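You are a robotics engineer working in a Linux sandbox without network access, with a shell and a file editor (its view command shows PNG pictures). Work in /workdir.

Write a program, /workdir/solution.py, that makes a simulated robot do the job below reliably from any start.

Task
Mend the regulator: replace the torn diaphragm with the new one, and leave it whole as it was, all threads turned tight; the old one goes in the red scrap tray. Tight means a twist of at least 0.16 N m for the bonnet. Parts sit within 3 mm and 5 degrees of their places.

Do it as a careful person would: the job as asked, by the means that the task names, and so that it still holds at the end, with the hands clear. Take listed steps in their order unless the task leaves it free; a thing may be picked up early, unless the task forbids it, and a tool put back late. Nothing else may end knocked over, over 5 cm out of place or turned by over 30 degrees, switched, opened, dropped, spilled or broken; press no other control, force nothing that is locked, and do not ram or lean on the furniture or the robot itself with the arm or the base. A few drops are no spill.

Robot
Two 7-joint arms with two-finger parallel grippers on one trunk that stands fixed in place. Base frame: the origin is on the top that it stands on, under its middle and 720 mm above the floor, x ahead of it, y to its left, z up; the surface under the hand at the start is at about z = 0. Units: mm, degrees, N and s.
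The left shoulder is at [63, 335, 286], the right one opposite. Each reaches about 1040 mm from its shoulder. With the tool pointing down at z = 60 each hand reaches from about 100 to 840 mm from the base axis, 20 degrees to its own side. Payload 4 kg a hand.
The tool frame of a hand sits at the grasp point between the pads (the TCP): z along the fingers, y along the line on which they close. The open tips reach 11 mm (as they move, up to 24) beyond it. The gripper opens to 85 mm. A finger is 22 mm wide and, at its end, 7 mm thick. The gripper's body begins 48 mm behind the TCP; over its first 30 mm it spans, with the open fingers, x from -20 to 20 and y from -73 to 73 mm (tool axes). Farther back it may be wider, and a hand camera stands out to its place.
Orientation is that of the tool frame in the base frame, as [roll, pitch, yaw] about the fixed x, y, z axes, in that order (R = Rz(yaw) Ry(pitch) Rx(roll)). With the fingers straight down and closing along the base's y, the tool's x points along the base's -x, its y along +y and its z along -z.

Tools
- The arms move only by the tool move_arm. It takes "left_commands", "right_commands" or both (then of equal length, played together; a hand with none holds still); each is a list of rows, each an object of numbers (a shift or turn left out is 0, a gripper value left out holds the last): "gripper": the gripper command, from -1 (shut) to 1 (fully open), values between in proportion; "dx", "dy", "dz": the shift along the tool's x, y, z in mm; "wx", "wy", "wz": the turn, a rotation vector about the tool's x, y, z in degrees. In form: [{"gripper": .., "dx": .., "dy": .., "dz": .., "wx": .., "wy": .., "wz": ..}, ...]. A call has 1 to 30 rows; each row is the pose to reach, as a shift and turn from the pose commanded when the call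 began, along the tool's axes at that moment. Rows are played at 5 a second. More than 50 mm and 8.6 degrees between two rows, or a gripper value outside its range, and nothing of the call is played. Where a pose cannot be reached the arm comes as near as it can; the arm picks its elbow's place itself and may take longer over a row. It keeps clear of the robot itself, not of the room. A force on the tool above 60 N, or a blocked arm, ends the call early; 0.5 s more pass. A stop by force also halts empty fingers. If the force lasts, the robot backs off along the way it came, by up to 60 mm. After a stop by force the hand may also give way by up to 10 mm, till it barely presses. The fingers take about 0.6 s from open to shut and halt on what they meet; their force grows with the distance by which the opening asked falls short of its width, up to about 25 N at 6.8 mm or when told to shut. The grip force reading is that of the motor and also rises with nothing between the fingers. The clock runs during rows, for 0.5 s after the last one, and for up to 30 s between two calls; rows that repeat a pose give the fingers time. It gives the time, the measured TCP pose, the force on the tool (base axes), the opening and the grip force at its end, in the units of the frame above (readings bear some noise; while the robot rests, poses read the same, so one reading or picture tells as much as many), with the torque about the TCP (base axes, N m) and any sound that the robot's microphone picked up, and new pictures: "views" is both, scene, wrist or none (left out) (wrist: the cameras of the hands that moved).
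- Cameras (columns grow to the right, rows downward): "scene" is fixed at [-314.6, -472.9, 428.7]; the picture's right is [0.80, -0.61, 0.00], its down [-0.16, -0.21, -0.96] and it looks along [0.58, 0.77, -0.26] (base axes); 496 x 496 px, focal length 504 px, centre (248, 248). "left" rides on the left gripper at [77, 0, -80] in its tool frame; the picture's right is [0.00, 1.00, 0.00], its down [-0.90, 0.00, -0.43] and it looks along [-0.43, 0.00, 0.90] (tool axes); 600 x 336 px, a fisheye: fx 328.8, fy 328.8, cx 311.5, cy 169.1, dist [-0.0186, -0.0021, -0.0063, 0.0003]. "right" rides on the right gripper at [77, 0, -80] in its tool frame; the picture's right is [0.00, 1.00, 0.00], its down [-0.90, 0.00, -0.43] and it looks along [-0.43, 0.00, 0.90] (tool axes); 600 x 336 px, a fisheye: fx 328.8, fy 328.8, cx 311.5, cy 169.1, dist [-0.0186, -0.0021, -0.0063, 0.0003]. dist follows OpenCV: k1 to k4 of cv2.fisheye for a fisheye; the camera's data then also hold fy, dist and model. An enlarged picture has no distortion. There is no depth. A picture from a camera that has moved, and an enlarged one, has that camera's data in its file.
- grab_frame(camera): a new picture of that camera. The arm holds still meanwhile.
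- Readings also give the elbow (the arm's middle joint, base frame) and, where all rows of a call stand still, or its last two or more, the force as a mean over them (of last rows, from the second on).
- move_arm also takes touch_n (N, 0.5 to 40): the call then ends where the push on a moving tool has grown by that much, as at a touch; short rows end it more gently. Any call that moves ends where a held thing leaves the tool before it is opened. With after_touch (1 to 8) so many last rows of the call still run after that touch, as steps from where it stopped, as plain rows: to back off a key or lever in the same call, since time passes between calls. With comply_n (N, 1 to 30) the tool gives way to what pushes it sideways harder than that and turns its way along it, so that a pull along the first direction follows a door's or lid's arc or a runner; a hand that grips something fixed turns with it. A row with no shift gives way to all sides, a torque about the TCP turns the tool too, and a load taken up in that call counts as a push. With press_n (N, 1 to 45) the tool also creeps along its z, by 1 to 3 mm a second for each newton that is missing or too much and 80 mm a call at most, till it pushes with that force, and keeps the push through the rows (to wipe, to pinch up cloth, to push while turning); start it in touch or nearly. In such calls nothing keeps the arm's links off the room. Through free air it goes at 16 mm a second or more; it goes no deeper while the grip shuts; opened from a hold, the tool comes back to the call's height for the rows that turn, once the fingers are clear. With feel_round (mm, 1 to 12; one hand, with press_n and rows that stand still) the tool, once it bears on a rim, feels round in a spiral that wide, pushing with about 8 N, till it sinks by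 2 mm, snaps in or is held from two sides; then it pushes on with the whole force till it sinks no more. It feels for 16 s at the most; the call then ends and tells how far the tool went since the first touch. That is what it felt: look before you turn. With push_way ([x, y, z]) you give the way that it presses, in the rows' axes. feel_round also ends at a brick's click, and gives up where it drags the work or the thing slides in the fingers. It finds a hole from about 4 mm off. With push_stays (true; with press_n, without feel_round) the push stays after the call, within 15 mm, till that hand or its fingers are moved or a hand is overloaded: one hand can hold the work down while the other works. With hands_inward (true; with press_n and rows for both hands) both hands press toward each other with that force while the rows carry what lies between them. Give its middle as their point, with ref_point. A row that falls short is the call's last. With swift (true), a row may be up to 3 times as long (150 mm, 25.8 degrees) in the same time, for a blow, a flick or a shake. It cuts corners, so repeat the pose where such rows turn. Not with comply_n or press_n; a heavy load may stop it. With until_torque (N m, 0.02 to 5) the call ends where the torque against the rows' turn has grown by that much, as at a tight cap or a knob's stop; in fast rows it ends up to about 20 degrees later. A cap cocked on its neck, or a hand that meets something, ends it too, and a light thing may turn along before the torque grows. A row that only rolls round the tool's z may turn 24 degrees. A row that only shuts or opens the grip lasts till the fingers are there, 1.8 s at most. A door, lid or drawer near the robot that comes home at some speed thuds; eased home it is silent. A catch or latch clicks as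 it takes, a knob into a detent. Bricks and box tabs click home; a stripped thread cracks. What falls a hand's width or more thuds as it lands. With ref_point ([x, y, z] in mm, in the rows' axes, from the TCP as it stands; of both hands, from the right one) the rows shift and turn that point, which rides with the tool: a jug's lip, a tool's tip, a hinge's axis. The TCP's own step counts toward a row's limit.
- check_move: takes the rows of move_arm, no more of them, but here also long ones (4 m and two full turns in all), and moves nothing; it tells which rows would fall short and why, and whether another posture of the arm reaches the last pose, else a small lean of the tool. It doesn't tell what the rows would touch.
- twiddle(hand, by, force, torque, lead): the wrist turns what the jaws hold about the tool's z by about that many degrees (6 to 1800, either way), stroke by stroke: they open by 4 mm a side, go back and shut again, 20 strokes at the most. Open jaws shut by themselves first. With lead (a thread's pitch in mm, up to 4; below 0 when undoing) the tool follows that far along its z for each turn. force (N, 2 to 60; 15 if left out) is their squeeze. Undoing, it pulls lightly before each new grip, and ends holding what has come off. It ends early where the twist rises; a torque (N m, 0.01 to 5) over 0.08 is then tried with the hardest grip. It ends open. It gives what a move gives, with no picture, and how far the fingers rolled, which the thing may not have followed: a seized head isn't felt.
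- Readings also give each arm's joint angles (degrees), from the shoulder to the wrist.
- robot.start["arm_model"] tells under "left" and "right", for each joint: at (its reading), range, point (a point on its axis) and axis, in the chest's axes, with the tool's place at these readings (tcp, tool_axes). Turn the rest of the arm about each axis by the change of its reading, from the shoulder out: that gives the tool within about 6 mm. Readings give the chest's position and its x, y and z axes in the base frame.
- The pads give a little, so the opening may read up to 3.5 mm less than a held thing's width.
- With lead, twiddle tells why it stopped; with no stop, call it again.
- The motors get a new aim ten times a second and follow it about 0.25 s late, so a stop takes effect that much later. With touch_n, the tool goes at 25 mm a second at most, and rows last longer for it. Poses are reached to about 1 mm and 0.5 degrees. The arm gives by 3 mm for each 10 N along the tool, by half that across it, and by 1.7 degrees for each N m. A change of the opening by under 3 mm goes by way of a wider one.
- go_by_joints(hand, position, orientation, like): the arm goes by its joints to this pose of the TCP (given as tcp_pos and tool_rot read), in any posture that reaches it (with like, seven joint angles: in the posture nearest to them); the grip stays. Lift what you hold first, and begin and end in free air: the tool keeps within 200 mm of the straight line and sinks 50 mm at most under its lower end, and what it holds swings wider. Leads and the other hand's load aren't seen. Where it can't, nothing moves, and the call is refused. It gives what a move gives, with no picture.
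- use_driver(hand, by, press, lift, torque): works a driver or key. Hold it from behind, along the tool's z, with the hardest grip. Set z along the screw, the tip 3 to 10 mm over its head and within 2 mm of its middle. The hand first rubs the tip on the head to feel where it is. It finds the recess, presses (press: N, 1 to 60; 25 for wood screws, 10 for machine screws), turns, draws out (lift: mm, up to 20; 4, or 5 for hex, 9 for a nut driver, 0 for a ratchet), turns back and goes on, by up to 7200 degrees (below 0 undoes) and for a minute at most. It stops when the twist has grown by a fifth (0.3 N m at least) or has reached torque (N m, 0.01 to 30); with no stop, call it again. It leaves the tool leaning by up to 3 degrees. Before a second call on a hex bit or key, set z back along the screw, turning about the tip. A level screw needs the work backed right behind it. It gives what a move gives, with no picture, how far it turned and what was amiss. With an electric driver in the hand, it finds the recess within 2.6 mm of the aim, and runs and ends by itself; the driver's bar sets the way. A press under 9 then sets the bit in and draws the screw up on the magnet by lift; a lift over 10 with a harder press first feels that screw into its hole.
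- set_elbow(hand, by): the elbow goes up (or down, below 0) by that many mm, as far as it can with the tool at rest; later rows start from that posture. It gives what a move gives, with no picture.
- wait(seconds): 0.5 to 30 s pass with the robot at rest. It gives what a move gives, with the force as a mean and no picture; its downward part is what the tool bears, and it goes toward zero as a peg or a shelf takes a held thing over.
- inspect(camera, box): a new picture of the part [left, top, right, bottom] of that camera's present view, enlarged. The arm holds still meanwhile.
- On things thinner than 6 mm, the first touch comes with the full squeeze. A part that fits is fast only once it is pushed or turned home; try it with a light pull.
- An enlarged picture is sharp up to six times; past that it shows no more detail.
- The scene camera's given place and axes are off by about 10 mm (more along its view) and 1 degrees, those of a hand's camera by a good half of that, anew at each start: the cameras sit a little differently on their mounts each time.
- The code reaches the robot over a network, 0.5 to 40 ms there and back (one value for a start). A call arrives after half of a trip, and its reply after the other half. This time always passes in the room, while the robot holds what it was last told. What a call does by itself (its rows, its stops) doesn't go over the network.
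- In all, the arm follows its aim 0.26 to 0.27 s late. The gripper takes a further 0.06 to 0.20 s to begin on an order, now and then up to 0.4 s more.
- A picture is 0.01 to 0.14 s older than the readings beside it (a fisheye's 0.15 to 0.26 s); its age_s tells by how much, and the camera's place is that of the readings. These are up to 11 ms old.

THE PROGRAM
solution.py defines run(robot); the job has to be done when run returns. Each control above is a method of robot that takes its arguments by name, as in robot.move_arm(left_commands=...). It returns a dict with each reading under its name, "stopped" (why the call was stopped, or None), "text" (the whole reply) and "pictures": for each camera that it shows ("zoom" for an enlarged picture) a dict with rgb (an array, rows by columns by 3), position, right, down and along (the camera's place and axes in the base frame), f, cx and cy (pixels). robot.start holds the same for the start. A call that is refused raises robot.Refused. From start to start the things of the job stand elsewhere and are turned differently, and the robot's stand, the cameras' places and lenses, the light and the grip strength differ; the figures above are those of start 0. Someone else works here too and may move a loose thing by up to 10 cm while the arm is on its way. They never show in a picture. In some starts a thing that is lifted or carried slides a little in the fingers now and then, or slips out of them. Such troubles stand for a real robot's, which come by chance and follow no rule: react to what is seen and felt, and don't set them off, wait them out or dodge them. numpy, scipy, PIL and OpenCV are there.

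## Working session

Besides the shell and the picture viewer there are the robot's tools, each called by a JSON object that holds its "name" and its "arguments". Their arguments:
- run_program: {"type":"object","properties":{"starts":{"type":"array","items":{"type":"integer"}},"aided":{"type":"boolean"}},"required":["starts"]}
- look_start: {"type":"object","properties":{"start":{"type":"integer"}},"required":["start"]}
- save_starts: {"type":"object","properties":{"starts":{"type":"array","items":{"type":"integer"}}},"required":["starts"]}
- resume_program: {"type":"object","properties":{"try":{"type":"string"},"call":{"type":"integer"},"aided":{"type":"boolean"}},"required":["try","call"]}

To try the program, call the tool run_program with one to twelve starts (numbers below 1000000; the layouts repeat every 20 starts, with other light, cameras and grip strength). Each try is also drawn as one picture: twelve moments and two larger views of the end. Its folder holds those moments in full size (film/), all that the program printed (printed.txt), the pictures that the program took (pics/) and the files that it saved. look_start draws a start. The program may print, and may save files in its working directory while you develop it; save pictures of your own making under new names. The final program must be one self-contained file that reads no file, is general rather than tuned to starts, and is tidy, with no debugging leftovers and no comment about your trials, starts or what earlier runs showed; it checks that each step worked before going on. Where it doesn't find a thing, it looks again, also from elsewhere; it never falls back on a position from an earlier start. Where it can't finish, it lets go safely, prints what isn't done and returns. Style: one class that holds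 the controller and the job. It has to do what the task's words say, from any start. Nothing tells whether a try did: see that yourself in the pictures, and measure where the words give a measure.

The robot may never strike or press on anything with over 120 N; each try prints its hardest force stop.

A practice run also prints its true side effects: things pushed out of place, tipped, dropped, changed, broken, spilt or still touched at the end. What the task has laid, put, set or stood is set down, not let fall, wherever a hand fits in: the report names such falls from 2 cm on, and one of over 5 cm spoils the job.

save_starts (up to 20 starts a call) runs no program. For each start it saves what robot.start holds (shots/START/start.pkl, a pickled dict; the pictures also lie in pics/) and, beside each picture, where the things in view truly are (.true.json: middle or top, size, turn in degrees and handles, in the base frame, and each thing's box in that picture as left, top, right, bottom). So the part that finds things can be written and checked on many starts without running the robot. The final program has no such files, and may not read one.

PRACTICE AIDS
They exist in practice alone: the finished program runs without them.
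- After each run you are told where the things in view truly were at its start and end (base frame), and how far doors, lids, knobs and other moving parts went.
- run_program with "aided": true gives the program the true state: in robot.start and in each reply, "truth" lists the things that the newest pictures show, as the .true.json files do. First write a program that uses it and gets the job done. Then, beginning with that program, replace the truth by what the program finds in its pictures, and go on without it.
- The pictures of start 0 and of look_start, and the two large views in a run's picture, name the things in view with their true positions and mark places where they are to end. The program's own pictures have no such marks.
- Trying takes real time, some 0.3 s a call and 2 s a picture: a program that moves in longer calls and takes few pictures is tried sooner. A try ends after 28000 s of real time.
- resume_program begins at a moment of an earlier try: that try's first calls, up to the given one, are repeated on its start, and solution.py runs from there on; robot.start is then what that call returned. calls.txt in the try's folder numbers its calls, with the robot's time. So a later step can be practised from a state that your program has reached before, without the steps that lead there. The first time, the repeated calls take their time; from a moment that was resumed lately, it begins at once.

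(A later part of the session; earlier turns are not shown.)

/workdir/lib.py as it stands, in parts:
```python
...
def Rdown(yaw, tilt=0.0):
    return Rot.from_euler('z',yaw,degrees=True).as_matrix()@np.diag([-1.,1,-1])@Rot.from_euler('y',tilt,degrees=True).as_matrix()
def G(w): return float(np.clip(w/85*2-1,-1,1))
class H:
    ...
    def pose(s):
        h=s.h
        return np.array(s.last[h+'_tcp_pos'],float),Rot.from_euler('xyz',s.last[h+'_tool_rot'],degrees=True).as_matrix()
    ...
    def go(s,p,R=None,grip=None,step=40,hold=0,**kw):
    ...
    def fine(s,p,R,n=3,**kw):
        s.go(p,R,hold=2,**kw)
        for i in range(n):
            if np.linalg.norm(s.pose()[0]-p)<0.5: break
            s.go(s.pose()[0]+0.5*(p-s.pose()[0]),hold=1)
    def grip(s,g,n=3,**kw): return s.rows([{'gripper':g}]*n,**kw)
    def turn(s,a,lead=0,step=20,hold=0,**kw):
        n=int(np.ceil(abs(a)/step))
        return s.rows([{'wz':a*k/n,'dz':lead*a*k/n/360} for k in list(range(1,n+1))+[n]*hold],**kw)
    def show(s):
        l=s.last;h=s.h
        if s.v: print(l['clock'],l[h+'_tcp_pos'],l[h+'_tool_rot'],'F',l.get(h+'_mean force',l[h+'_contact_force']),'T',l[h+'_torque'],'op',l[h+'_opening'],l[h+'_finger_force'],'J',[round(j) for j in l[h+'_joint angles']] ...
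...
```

{"name": "resume_program", "arguments": {"try": "006_start0", "call": 215, "aided": true}}

```text
start 0: the program ran to its end; ended at 554 s after 9 calls; force stops 0; side effects: none; picture: runs/008_start0/film.png
truly, at the start (base frame, mm): diaphragm middle [77.0, 70.0, 11.0], turned -137.0 degrees; bonnet middle [295.0, 65.0, 88.0], turned -90.0 degrees; red scrap tray top [320.0, 230.0, 4.0], turned -90.0 degrees; dust cap middle [595.0, 600.0, 355.0], turned 0.0 degrees; gas meter middle [660.0, 585.0, 220.0], turned 0.0 degrees; dust cap middle [725.0, 600.0, 355.0], turned 0.0 degrees; regulator leaflet middle [593.0, 140.0, 133.0], turned -92.0 degrees; pulse sensor middle [230.0, -230.0, 28.0], turned -90.0 degrees; scrap tray middle [320.0, 230.0, 12.0], turned -90.0 degrees
truly, at the end (base frame, mm): diaphragm middle [161.0, 40.0, 11.0], turned -127.0 degrees; bonnet middle [295.0, 65.0, 88.0], turned -91.0 degrees; torn diaphragm middle [320.0, 215.0, 15.0], turned -90.0 degrees; red scrap tray top [320.0, 230.0, 4.0], turned -90.0 degrees; scrap tray middle [320.0, 230.0, 12.0], turned -90.0 degrees; dust cap middle [595.0, 600.0, 355.0], turned 0.0 degrees; regulator leaflet middle [593.0, 140.0, 133.0], turned -92.0 degrees; gas meter middle [660.0, 585.0, 220.0], turned 0.0 degrees; dust cap middle [725.0, 600.0, 355.0], turned 0.0 degrees; yellow hose plug middle [144.0, 432.0, 8.0], turned -90.0 degrees
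   T bonnet [295.0, 65.0, 93.0] yaw -90.0 tilt 0 [56.0, 130.0]
{'by': 700, 'lead': 1.5, 'torque': 0.25}
424.6 [294.8, 64.7, 108.5] [-179.7, 0.1, 19.8] F [-0.05, 0.13, 0.1] T [0.01, -0.01, 0.0] op 50.1 0.0 J [55, 34, -5, 100, 4, 46, -43] fingers rolled: 700.0 strokes: 5
   T bonnet [295.0, 65.0, 90.0] yaw -70.0 tilt 0 [53.0, 127.0]
{'by': 700, 'lead': 1.5, 'torque': 0.25}
465.2 [295.5, 64.9, 107.1] [-180.0, 0.0, 4.9] F [0.15, 0.22, -0.17] T [-0.03, 0.01, -0.01] op 50.1 0.1 J [63, 34, 5, 100, -4, 46, -50] fingers rolled: 363.0 strokes: 5 stopped: the twist at the wrist rose to the torque asked for
   T bonnet [295.0, 65.0, 88.0] yaw -90.0 tilt 0 [51.0, 125.0]
{'by': 90, 'lead': 1.5, 'torque': 0.25}
477.3 [295.3, 64.9, 107.1] [180.0, 0.0, 2.6] F [-0.12, 0.07, 0.18] T [-0.02, 0.01, -0.01] op 49.6 0.0 J [63, 34, 6, 100, -4, 46, -52] fingers rolled: 1.0 strokes: 2 stopped: the twist at the wrist rose to the torque asked for
   T bonnet [295.0, 65.0, 88.0] yaw -90.0 tilt 0 [51.0, 125.0]
{'by': 90, 'lead': 1.5, 'torque': 0.35}
490.1 [295.1, 64.9, 107.1] [-179.9, 0.1, -15.0] F [-0.08, 0.09, -0.04] T [0.0, -0.03, 0.01] op 49.8 0.0 J [66, 34, 10, 101, -8, 46, -67] fingers rolled: 17.0 strokes: 2 stopped: the twist at the wrist rose to the torque asked for
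   T bonnet [295.0, 65.0, 88.0] yaw -89.0 tilt 0 [51.0, 125.0]
{'by': 90, 'lead': 1.5, 'torque': 0.5}
500.0 [295.4, 64.4, 107.3] [180.0, 0.1, -104.9] F [-0.33, -0.44, 0.2] T [0.01, -0.04, 0.01] op 48.5 0.1 J [80, 36, 32, 101, -24, 49, -142] fingers rolled: 90.0 strokes: 2
   T bonnet [295.0, 65.0, 88.0] yaw -91.0 tilt 0 [51.0, 125.0]
{'by': 90, 'lead': 1.5, 'torque': 0.7}
516.5 [295.0, 64.8, 107.5] [-179.9, 0.0, -134.5] F [0.22, -0.15, 0.03] T [0.0, -0.01, 0.01] op 49.2 0.0 J [90, 41, 48, 102, -37, 55, -161] fingers rolled: 90.0 strokes: 2
   T bonnet [295.0, 65.0, 88.0] yaw -91.0 tilt 0 [51.0, 125.0]
{'by': 90, 'lead': 1.5, 'torque': 1.0}
539.2 [295.1, 65.0, 108.4] [-180.0, 0.0, -104.1] F [-0.06, -0.33, 0.27] T [0.04, 0.03, 0.0] op 50.0 0.1 J [84, 38, 39, 101, -30, 52, -136] fingers rolled: 90.0 strokes: 2
   T bonnet [295.0, 65.0, 88.0] yaw -91.0 tilt 0 [51.0, 125.0]
{'by': 90, 'lead': 1.5, 'torque': 1.5}
553.8 [295.1, 65.1, 108.7] [-179.9, -0.1, -133.5] F [-0.08, -0.09, 0.11] T [-0.01, 0.01, -0.03] op 49.4 0.1 J [89, 40, 47, 101, -35, 54, -161] fingers rolled: 90.0 strokes: 2
   T bonnet [295.0, 65.0, 88.0] yaw -91.0 tilt 0 [51.0, 125.0]
```

```bash
cd /workdir; d=$(ls -d runs/* | tail -1); cat $d/printed.txt | cut -c1-460
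```

```text
   T bonnet [295.0, 65.0, 93.0] yaw -90.0 tilt 0 [56.0, 130.0]
{'by': 700, 'lead': 1.5, 'torque': 0.25}
424.6 [294.8, 64.7, 108.5] [-179.7, 0.1, 19.8] F [-0.05, 0.13, 0.1] T [0.01, -0.01, 0.0] op 50.1 0.0 J [55, 34, -5, 100, 4, 46, -43] fingers rolled: 700.0 strokes: 5
   T bonnet [295.0, 65.0, 90.0] yaw -70.0 tilt 0 [53.0, 127.0]
{'by': 700, 'lead': 1.5, 'torque': 0.25}
465.2 [295.5, 64.9, 107.1] [-180.0, 0.0, 4.9] F [0.15, 0.22, -0.17] T [-0.03, 0.01, -0.01] op 50.1 0.1 J [63, 34, 5, 100, -4, 46, -50] fingers rolled: 363.0 strokes: 5 stopped: the twist at the wrist rose to the torque asked for
   T bonnet [295.0, 65.0, 88.0] yaw -90.0 tilt 0 [51.0, 125.0]
{'by': 90, 'lead': 1.5, 'torque': 0.25}
477.3 [295.3, 64.9, 107.1] [180.0, 0.0, 2.6] F [-0.12, 0.07, 0.18] T [-0.02, 0.01, -0.01] op 49.6 0.0 J [63, 34, 6, 100, -4, 46, -52] fingers rolled: 1.0 strokes: 2 stopped: the twist at the wrist rose to the torque asked for
   T bonnet [295.0, 65.0, 88.0] yaw -90.0 tilt 0 [51.0, 125.0]
{'by': 90, 'lead': 1.5, 'torque': 0.35}
490.1 [295.1, 64.9, 107.1] [-179.9, 0.1, -15.0] F [-0.08, 0.09, -0.04] T [0.0, -0.03, 0.01] op 49.8 0.0 J [66, 34, 10, 101, -8, 46, -67] fingers rolled: 17.0 strokes: 2 stopped: the twist at the wrist rose to the torque asked for
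   T bonnet [295.0, 65.0, 88.0] yaw -89.0 tilt 0 [51.0, 125.0]
{'by': 90, 'lead': 1.5, 'torque': 0.5}
500.0 [295.4, 64.4, 107.3] [180.0, 0.1, -104.9] F [-0.33, -0.44, 0.2] T [0.01, -0.04, 0.01] op 48.5 0.1 J [80, 36, 32, 101, -24, 49, -142] fingers rolled: 90.0 strokes: 2
   T bonnet [295.0, 65.0, 88.0] yaw -91.0 tilt 0 [51.0, 125.0]
{'by': 90, 'lead': 1.5, 'torque': 0.7}
516.5 [295.0, 64.8, 107.5] [-179.9, 0.0, -134.5] F [0.22, -0.15, 0.03] T [0.0, -0.01, 0.01] op 49.2 0.0 J [90, 41, 48, 102, -37, 55, -161] fingers rolled: 90.0 strokes: 2
   T bonnet [295.0, 65.0, 88.0] yaw -91.0 tilt 0 [51.0, 125.0]
{'by': 90, 'lead': 1.5, 'torque': 1.0}
539.2 [295.1, 65.0, 108.4] [-180.0, 0.0, -104.1] F [-0.06, -0.33, 0.27] T [0.04, 0.03, 0.0] op 50.0 0.1 J [84, 38, 39, 101, -30, 52, -136] fingers rolled: 90.0 strokes: 2
   T bonnet [295.0, 65.0, 88.0] yaw -91.0 tilt 0 [51.0, 125.0]
{'by': 90, 'lead': 1.5, 'torque': 1.5}
553.8 [295.1, 65.1, 108.7] [-179.9, -0.1, -133.5] F [-0.08, -0.09, 0.11] T [-0.01, 0.01, -0.03] op 49.4 0.1 J [89, 40, 47, 101, -35, 54, -161] fingers rolled: 90.0 strokes: 2
   T bonnet [295.0, 65.0, 88.0] yaw -91.0 tilt 0 [51.0, 125.0]
```

```bash
cd /workdir; cat > probe.py <<'EOF'
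A=np.array
class J(H):
    def th(s,n,look=False):
        if look: s.last2=s.r.grab_frame(camera=s.h); src=s.last2
        else: src=s.last
        for t in src.get('truth') or []:
            if t['name']==n: return t
    def rows(s,rows,**kw):
        r=H.rows(s,rows,**kw)
        extra=[x for x in r['text'].split('\n') if not x.startswith(('left_','right_','chest','clock','right joints','left joints')) and 'as was asked' not in x]
        if extra: print('   !!',r['clock'],r[s.h+'_tcp_pos'],extra)
        if getattr(s,'held',None):
            t=s.th(s.held)
            if t:
                p,R=s.pose(); o=R.T@(A(t['centre'])-p)
                if s.o is None or np.linalg.norm(o-s.o)>1.6 or abs(t['tilt']-s.tl)>1:
                    print('   held',s.held,r['clock'],'tcp',p,'off',o.round(1),'tilt',t['tilt'],'yaw',t['yaw'],'op',r[s.h+'_opening'],r[s.h+'_finger_force']); s.o=o; s.tl=t['tilt']
        return r
    def take(s,n,dz,w,yaws=(0,90,-90,-135,-45,45)):
        for k in range(3):
            s.go([*s.pose()[0][:2],max(190,s.pose()[0][2])],grip=G(w))
            t=s.th(n,True)
            if t is None:
                s.go([200,0,350],Rdown(0)); t=s.th(n,True)
            if t is None: raise RuntimeError('lost '+n)
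            c=A(t['centre']); z=t['foot_top_z'][0]+dz
            if t['tilt']>10: print('LYING',t); s.r.grab_frame(camera='scene'); s.go([c[0],c[1],150],Rdown(0),views='wrist'); raise RuntimeError('lying')
            for yaw in yaws:
                p0,R0=s.pose()
                rows=[dict(zip(('dx','dy','dz','wx','wy','wz'),map(float,np.r_[R0.T@(A(p)-p0),Rot.from_matrix(R0.T@Rdown(yaw)).as_rotvec(degrees=True)]))) for p in ([c[0],c[1],190],[c[0],c[1],z])]
                if 'every row' in s.r.check_move(**{s.h+'_commands':rows})['text']: break
            R=Rdown(yaw); s.go([c[0],c[1],190],R); s.go([c[0],c[1],t['foot_top_z'][1]+35],R)
            t2=s.th(n,True)
            if t2 is None or np.linalg.norm(A(t2['centre'])-c)>1.5: print('   MOVED',n,c,t2 and t2['centre']); continue
            s.fine(A([c[0],c[1],z]),R,step=15); s.grip(-1); s.th(n,True); s.held=n; s.o=None; s.grip(-1,1)
            if s.last[s.h+'_opening']>5: return
            print('   missed',n,s.th(n))
    def ok(s):
        t=s.th(s.held,True)
        if s.last[s.h+'_opening']<5 or t is None or np.linalg.norm(A(t['centre'])-s.pose()[0])>50:
            print('   DROPPED',s.held,t,s.pose()[0]); s.held=None; s.r.grab_frame(camera='scene'); return False
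        return True
    def bring(s,n,dz,w,xy,zf,zc,ins=False,have=False):
        for k in range(3):
            if not have: s.take(n,dz,w)
            have=False
            s.go([*s.pose()[0][:2],zc+dz],step=20)
            if not s.ok(): continue
            s.go([*xy,zc+dz],Rdown(0),step=20)
            if not s.ok(): continue
            t=s.th(n,True); off=A(t['centre'])-s.pose()[0]; dz2=s.pose()[0][2]-t['foot_top_z'][0]
            tgt=A([xy[0]-(off[0] if abs(off[0])>1 else 0),xy[1]-(off[1] if abs(off[1])>1 else 0),zf+dz2+(20 if n=='range spring' and ins else 9)])
            s.fine(tgt,Rdown(0),step=20)
            if not s.ok(): continue
            s.go([*tgt[:2],zf+dz2-3],step=1.5,touch_n=6 if ins else 2)
            t=s.th(n,True); print(n,'set',t['centre'],t['tilt'],t['foot_top_z'],'want',xy,zf)
            if ins and t['foot_top_z'][0]>zf+1.2:
                s.rows([{}]*3,press_n=10,feel_round=3); t=s.th(n,True); print(n,'felt',t['centre'],t['tilt'],t['foot_top_z'])
            s.held=None; s.grip(G(w)); t=s.th(n,True); print(n,'left',t['centre'],t['tilt'],t['foot_top_z']); return
def run(robot):
    l=H(robot,'left'); l.v=False; l.go([*l.pose()[0][:2],480]); l.go([200,560,480]); l.show()
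    h=J(robot,'right'); h.last=l.last; h.v=False
    h.go([*h.pose()[0][:2],380]); h.go([170,0,380],Rdown(0))
    b=A(h.th('bonnet',True)['centre'])[:2]; tr_=A(h.th('scrap tray',True)['centre'])[:2]; d=A(h.th('diaphragm',True)['centre'])[:2]
    u=(tr_-b)/np.linalg.norm(tr_-b); u=np.round(u); v=A([u[1],-u[0]])
    sp=sorted([b-u*a+v*c for a,c in ((130,-30),(130,70),(30,-110),(0,100))],key=lambda q:np.linalg.norm(q-d)<85)
    h.go([*b,200],Rdown(0),grip=G(52)); h.turn(135,step=23); h.fine(A([*b,106]),h.pose()[1])
    for k in range(6):
        h.grip(-1); h.turn(-20,step=4); h.show(); h.turn(-250,lead=1.5,step=15)
        if k>=3:
            h.go(h.pose()[0]+[0,0,2],hold=3); f=h.last['right_mean force'][2]; print('pull',k,f,h.th('bonnet',True)['foot_top_z'])
            if f>-3: break
            h.go(h.pose()[0]+[0,0,f*0.3])
        z=h.pose()[0][2]; h.grip(G(52)); h.turn(270,step=23); h.fine(A([*b,z]),Rdown(-135))
    h.held='bonnet'; h.o=None
    h.bring('bonnet',55,55,sp[0],0,115,have=True)
    h.bring('range spring',40,40,sp[1],0,92)
    h.bring('torn diaphragm',32.5,30,tr_-u*15,4,85)
    h.bring('diaphragm',32.5,30,b,58,85,True)
    h.bring('range spring',40,40,b,63,92,True)
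    h.bring('bonnet',55,55,b,56,115,True)
    h.go([*b,200])
EOF
cat lib.py probe.py > solution.py
```

```text
(no output)
```

{"name": "run_program", "arguments": {"starts": [1,2,3,4,5,6], "aided": true}}

```text
start 1: the program crashed; ended at 7 s after 6 calls; force stops 0; side effects: none; picture: runs/009_start1/film.png
truly, at the start (base frame, mm): diaphragm middle [363.0, 86.0, 11.0], turned 114.0 degrees; bonnet middle [295.0, 65.0, 88.0], turned -90.0 degrees; red scrap tray top [320.0, 230.0, 4.0], turned -90.0 degrees; dust cap middle [595.0, 600.0, 355.0], turned 0.0 degrees; regulator leaflet middle [566.0, 82.0, 133.0], turned -89.0 degrees; gas meter middle [660.0, 585.0, 220.0], turned 0.0 degrees; scrap tray middle [320.0, 230.0, 12.0], turned -90.0 degrees; pulse sensor middle [230.0, -230.0, 28.0], turned -90.0 degrees
truly, at the end (base frame, mm): diaphragm middle [363.0, 86.0, 11.0], turned 114.0 degrees; bonnet middle [295.0, 65.0, 88.0], turned -90.0 degrees; red scrap tray top [320.0, 230.0, 4.0], turned -90.0 degrees; dust cap middle [595.0, 600.0, 355.0], turned 0.0 degrees; pulse sensor middle [230.0, -230.0, 28.0], turned -90.0 degrees
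Traceback (most recent call last):
  File "solution.py", line 115, in run
    b=A(h.th('bonnet',True)['centre'])[:2]; tr_=A(h.th('scrap tray',True)['centre'])[:2]; d=A(h.th('diaphragm',True)['centre'])[:2]
                                                  ~~~~~~~~~~~~~~~~~~~~~~~^^^^^^^^^^
TypeError: 'NoneType' object is not subscriptable

start 2: the program crashed; ended at 670 s after 608 calls; force stops 0; side effects: rg spring is still touched; picture: runs/009_start2/film.png
truly, at the start (base frame, mm): diaphragm middle [208.0, 169.0, 11.0], turned 81.0 degrees; bonnet middle [215.0, 55.0, 88.0], turned 180.0 degrees; red scrap tray top [380.0, 30.0, 4.0], turned -180.0 degrees; yellow hose middle [610.0, 307.0, 4.0]; yellow hose plug middle [582.0, 206.0, 8.0], turned -180.0 degrees; regulator leaflet middle [155.0, -163.0, 133.0], turned -180.0 degrees; yellow hose plug middle [638.0, 206.0, 8.0], turned 180.0 degrees; scrap tray middle [380.0, 30.0, 12.0], turned -180.0 degrees; green hose plug middle [690.0, 206.0, 8.0], turned -180.0 degrees; green hose middle [718.0, 307.0, 4.0]
truly, at the end (base frame, mm): diaphragm middle [208.0, 169.0, 11.0], turned 81.0 degrees; range spring middle [94.0, -18.0, 60.0], turned -180.0 degrees; bonnet middle [85.0, 85.0, 37.0], turned -109.0 degrees; torn diaphragm middle [216.0, 56.0, 69.0], turned 179.0 degrees; red scrap tray top [380.0, 30.0, 4.0], turned -180.0 degrees; regulator leaflet middle [154.0, -142.0, 133.0], turned 177.0 degrees; pulse sensor middle [-80.0, 120.0, 28.0], turned -180.0 degrees; scrap tray middle [380.0, 30.0, 12.0], turned -180.0 degrees; rotor middle [-310.0, 115.0, 7.0], turned -160.0 degrees; turbine meter leaflet middle [-300.0, -234.0, 133.0], turned -180.0 degrees
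3: the arm would meet the robot's body; short by 4.0 mm and 0.0 degrees)", 'hardest press of base, trunk or arm so far: 68 N', 'stops so far: 5']
   !! 663.5 [94.0, -17.6, 80.5] ["right hand out of reach, approached as far as the arm can: row 3 (row 3: the arm would meet the robot's body; short by 4.0 mm and 0.0 degrees)", 'hardest press of base, trunk or arm so far: 68 N', 'stops so far: 5']
   !! 664.6 [94.0, -17.6, 80.5] ["right hand out of reach, approached as far as the arm can: row 3 (row 3: the arm would meet the robot's body; short by 4.0 mm and 0.0 degrees)", 'hardest press of base, trunk or arm so far: 68 N', 'stops so far: 5']
   !! 665.6 [93.9, -17.6, 80.5] ["right hand out of reach, approached as far as the arm can: row 2 (row 2: the arm would meet the robot's body; short by 3.0 mm and 0.0 degrees)", 'hardest press of base, trunk or arm so far: 68 N', 'stops so far: 5']
   !! 666.5 [94.0, -17.6, 80.5] ["right hand out of reach, approached as far as the arm can: row 2 (row 2: the arm would meet the robot's body; short by 3.0 mm and 0.0 degrees)", 'hardest press of base, trunk or arm so far: 68 N', 'stops so far: 5']
   !! 667.6 [94.0, -17.6, 80.5] ["right hand out of reach, approached as far as the arm can: row 3 (row 3: the arm would meet the robot's body; short by 4.0 mm and 0.0 degrees)", 'hardest press of base, trunk or arm so far: 68 N', 'stops so far: 5']
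   !! 669.0 [93.9, -17.6, 79.4] ["right hand out of reach, approached as far as the arm can: row 4 (row 4: the arm would meet the robot's body; short by 5.0 mm and 0.0 degrees)", 'hardest press of base, trunk or arm so far: 68 N', 'stops so far: 5']
   !! 670.1 [93.8, -17.6, 79.4] ["right hand out of reach, approached as far as the arm can: row 3 (row 3: the arm would meet the robot's body; short by 4.0 mm and 0.0 degrees)", 'hardest press of base, trunk or arm so far: 68 N', 'stops so far: 5']
Traceback (most recent call last):
  File "solution.py", line 128, in run
    h.bring('range spring',40,40,sp[1],0,92)
    ~~~~~~~^^^^^^^^^^^^^^^^^^^^^^^^^^^^^^^^^
  File "solution.py", line 107, in bring
    t=s.th(n,True); print(n,'set',t['centre'],t['tilt'],t['foot_top_z'],'want',xy,zf)
                                  ~^^^^^^^^^^
TypeError: 'NoneType' object is not subscriptable

start 3: the program crashed; ended at 7 s after 6 calls; force stops 0; side effects: none; picture: runs/009_start3/film.png
truly, at the start (base frame, mm): diaphragm middle [224.0, 46.0, 11.0], turned -174.0 degrees; bonnet middle [295.0, 115.0, 88.0], turned -90.0 degrees; red scrap tray top [320.0, 280.0, 4.0], turned -90.0 degrees; dust cap middle [595.0, 650.0, 355.0], turned 0.0 degrees; gas meter middle [660.0, 635.0, 220.0], turned 0.0 degrees; regulator leaflet middle [540.0, 197.0, 133.0], turned -94.0 degrees; dust cap middle [725.0, 650.0, 355.0], turned 0.0 degrees; scrap tray middle [320.0, 280.0, 12.0], turned -90.0 degrees; pulse sensor middle [230.0, -180.0, 28.0], turned -90.0 degrees; yellow hose plug middle [144.0, 482.0, 8.0], turned -90.0 degrees
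truly, at the end (base frame, mm): diaphragm middle [224.0, 46.0, 11.0], turned -174.0 degrees; bonnet middle [295.0, 115.0, 88.0], turned -90.0 degrees; red scrap tray top [320.0, 280.0, 4.0], turned -90.0 degrees; pulse sensor middle [230.0, -180.0, 28.0], turned -90.0 degrees; dust cap middle [595.0, 650.0, 355.0], turned 0.0 degrees
Traceback (most recent call last):
  File "solution.py", line 115, in run
    b=A(h.th('bonnet',True)['centre'])[:2]; tr_=A(h.th('scrap tray',True)['centre'])[:2]; d=A(h.th('diaphragm',True)['centre'])[:2]
                                                  ~~~~~~~~~~~~~~~~~~~~~~~^^^^^^^^^^
TypeError: 'NoneType' object is not subscriptable

start 4: the program crashed; ended at 7 s after 6 calls; force stops 0; side effects: none; picture: runs/009_start4/film.png
truly, at the start (base frame, mm): diaphragm middle [87.0, -29.0, 11.0], turned 158.0 degrees; bonnet middle [245.0, 165.0, 88.0], turned -90.0 degrees; red scrap tray top [270.0, 330.0, 4.0], turned -90.0 degrees; dust cap middle [545.0, 700.0, 355.0], turned 0.0 degrees; regulator leaflet middle [538.0, 181.0, 133.0], turned -90.0 degrees; gas meter middle [610.0, 685.0, 220.0], turned 0.0 degrees; dust cap middle [675.0, 700.0, 355.0], turned 0.0 degrees; pulse sensor middle [180.0, -130.0, 28.0], turned -90.0 degrees; scrap tray middle [270.0, 330.0, 12.0], turned -90.0 degrees
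truly, at the end (base frame, mm): diaphragm middle [87.0, -29.0, 11.0], turned 158.0 degrees; bonnet middle [245.0, 165.0, 88.0], turned -90.0 degrees; red scrap tray top [270.0, 330.0, 4.0], turned -90.0 degrees; pulse sensor middle [180.0, -130.0, 28.0], turned -90.0 degrees; dust cap middle [545.0, 700.0, 355.0], turned 0.0 degrees
Traceback (most recent call last):
  File "solution.py", line 115, in run
    b=A(h.th('bonnet',True)['centre'])[:2]; tr_=A(h.th('scrap tray',True)['centre'])[:2]; d=A(h.th('diaphragm',True)['centre'])[:2]
                                                  ~~~~~~~~~~~~~~~~~~~~~~~^^^^^^^^^^
TypeError: 'NoneType' object is not subscriptable

start 5: the program crashed; ended at 7 s after 6 calls; force stops 0; side effects: none; picture: runs/009_start5/film.png
truly, at the start (base frame, mm): diaphragm middle [160.0, -12.0, 11.0], turned -180.0 degrees; bonnet middle [295.0, 65.0, 88.0], turned -90.0 degrees; red scrap tray top [320.0, 230.0, 4.0], turned -90.0 degrees; regulator leaflet middle [553.0, 111.0, 133.0], turned -74.0 degrees; dust cap middle [595.0, 600.0, 355.0], turned 0.0 degrees; scrap tray middle [320.0, 230.0, 12.0], turned -90.0 degrees; gas meter middle [660.0, 585.0, 220.0], turned 0.0 degrees; pulse sensor middle [230.0, -230.0, 28.0], turned -90.0 degrees; yellow hose plug middle [144.0, 432.0, 8.0], turned -90.0 degrees
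truly, at the end (base frame, mm): diaphragm middle [160.0, -12.0, 11.0], turned -180.0 degrees; bonnet middle [295.0, 65.0, 88.0], turned -90.0 degrees; red scrap tray top [320.0, 230.0, 4.0], turned -90.0 degrees; dust cap middle [595.0, 600.0, 355.0], turned 0.0 degrees; pulse sensor middle [230.0, -230.0, 28.0], turned -90.0 degrees
Traceback (most recent call last):
  File "solution.py", line 115, in run
    b=A(h.th('bonnet',True)['centre'])[:2]; tr_=A(h.th('scrap tray',True)['centre'])[:2]; d=A(h.th('diaphragm',True)['centre'])[:2]
                                                  ~~~~~~~~~~~~~~~~~~~~~~~^^^^^^^^^^
TypeError: 'NoneType' object is not subscriptable

start 6: the program crashed; ended at 7 s after 6 calls; force stops 0; side effects: none; picture: runs/009_start6/film.png
truly, at the start (base frame, mm): diaphragm middle [181.0, 10.0, 11.0], turned 87.0 degrees; bonnet middle [295.0, 65.0, 88.0], turned -90.0 degrees; red scrap tray top [320.0, 230.0, 4.0], turned -90.0 degrees; gas meter middle [660.0, 585.0, 220.0], turned 0.0 degrees; dust cap middle [725.0, 600.0, 355.0], turned 0.0 degrees; regulator leaflet middle [547.0, 43.0, 133.0], turned -74.0 degrees; scrap tray middle [320.0, 230.0, 12.0], turned -90.0 degrees; pulse sensor middle [230.0, -230.0, 28.0], turned -90.0 degrees
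truly, at the end (base frame, mm): diaphragm middle [181.0, 10.0, 11.0], turned 87.0 degrees; bonnet middle [295.0, 65.0, 88.0], turned -90.0 degrees; red scrap tray top [320.0, 230.0, 4.0], turned -90.0 degrees; dust cap middle [595.0, 600.0, 355.0], turned 0.0 degrees; pulse sensor middle [230.0, -230.0, 28.0], turned -90.0 degrees
Traceback (most recent call last):
  File "solution.py", line 115, in run
    b=A(h.th('bonnet',True)['centre'])[:2]; tr_=A(h.th('scrap tray',True)['centre'])[:2]; d=A(h.th('diaphragm',True)['centre'])[:2]
                                                  ~~~~~~~~~~~~~~~~~~~~~~~^^^^^^^^^^
TypeError: 'NoneType' object is not subscriptable
```

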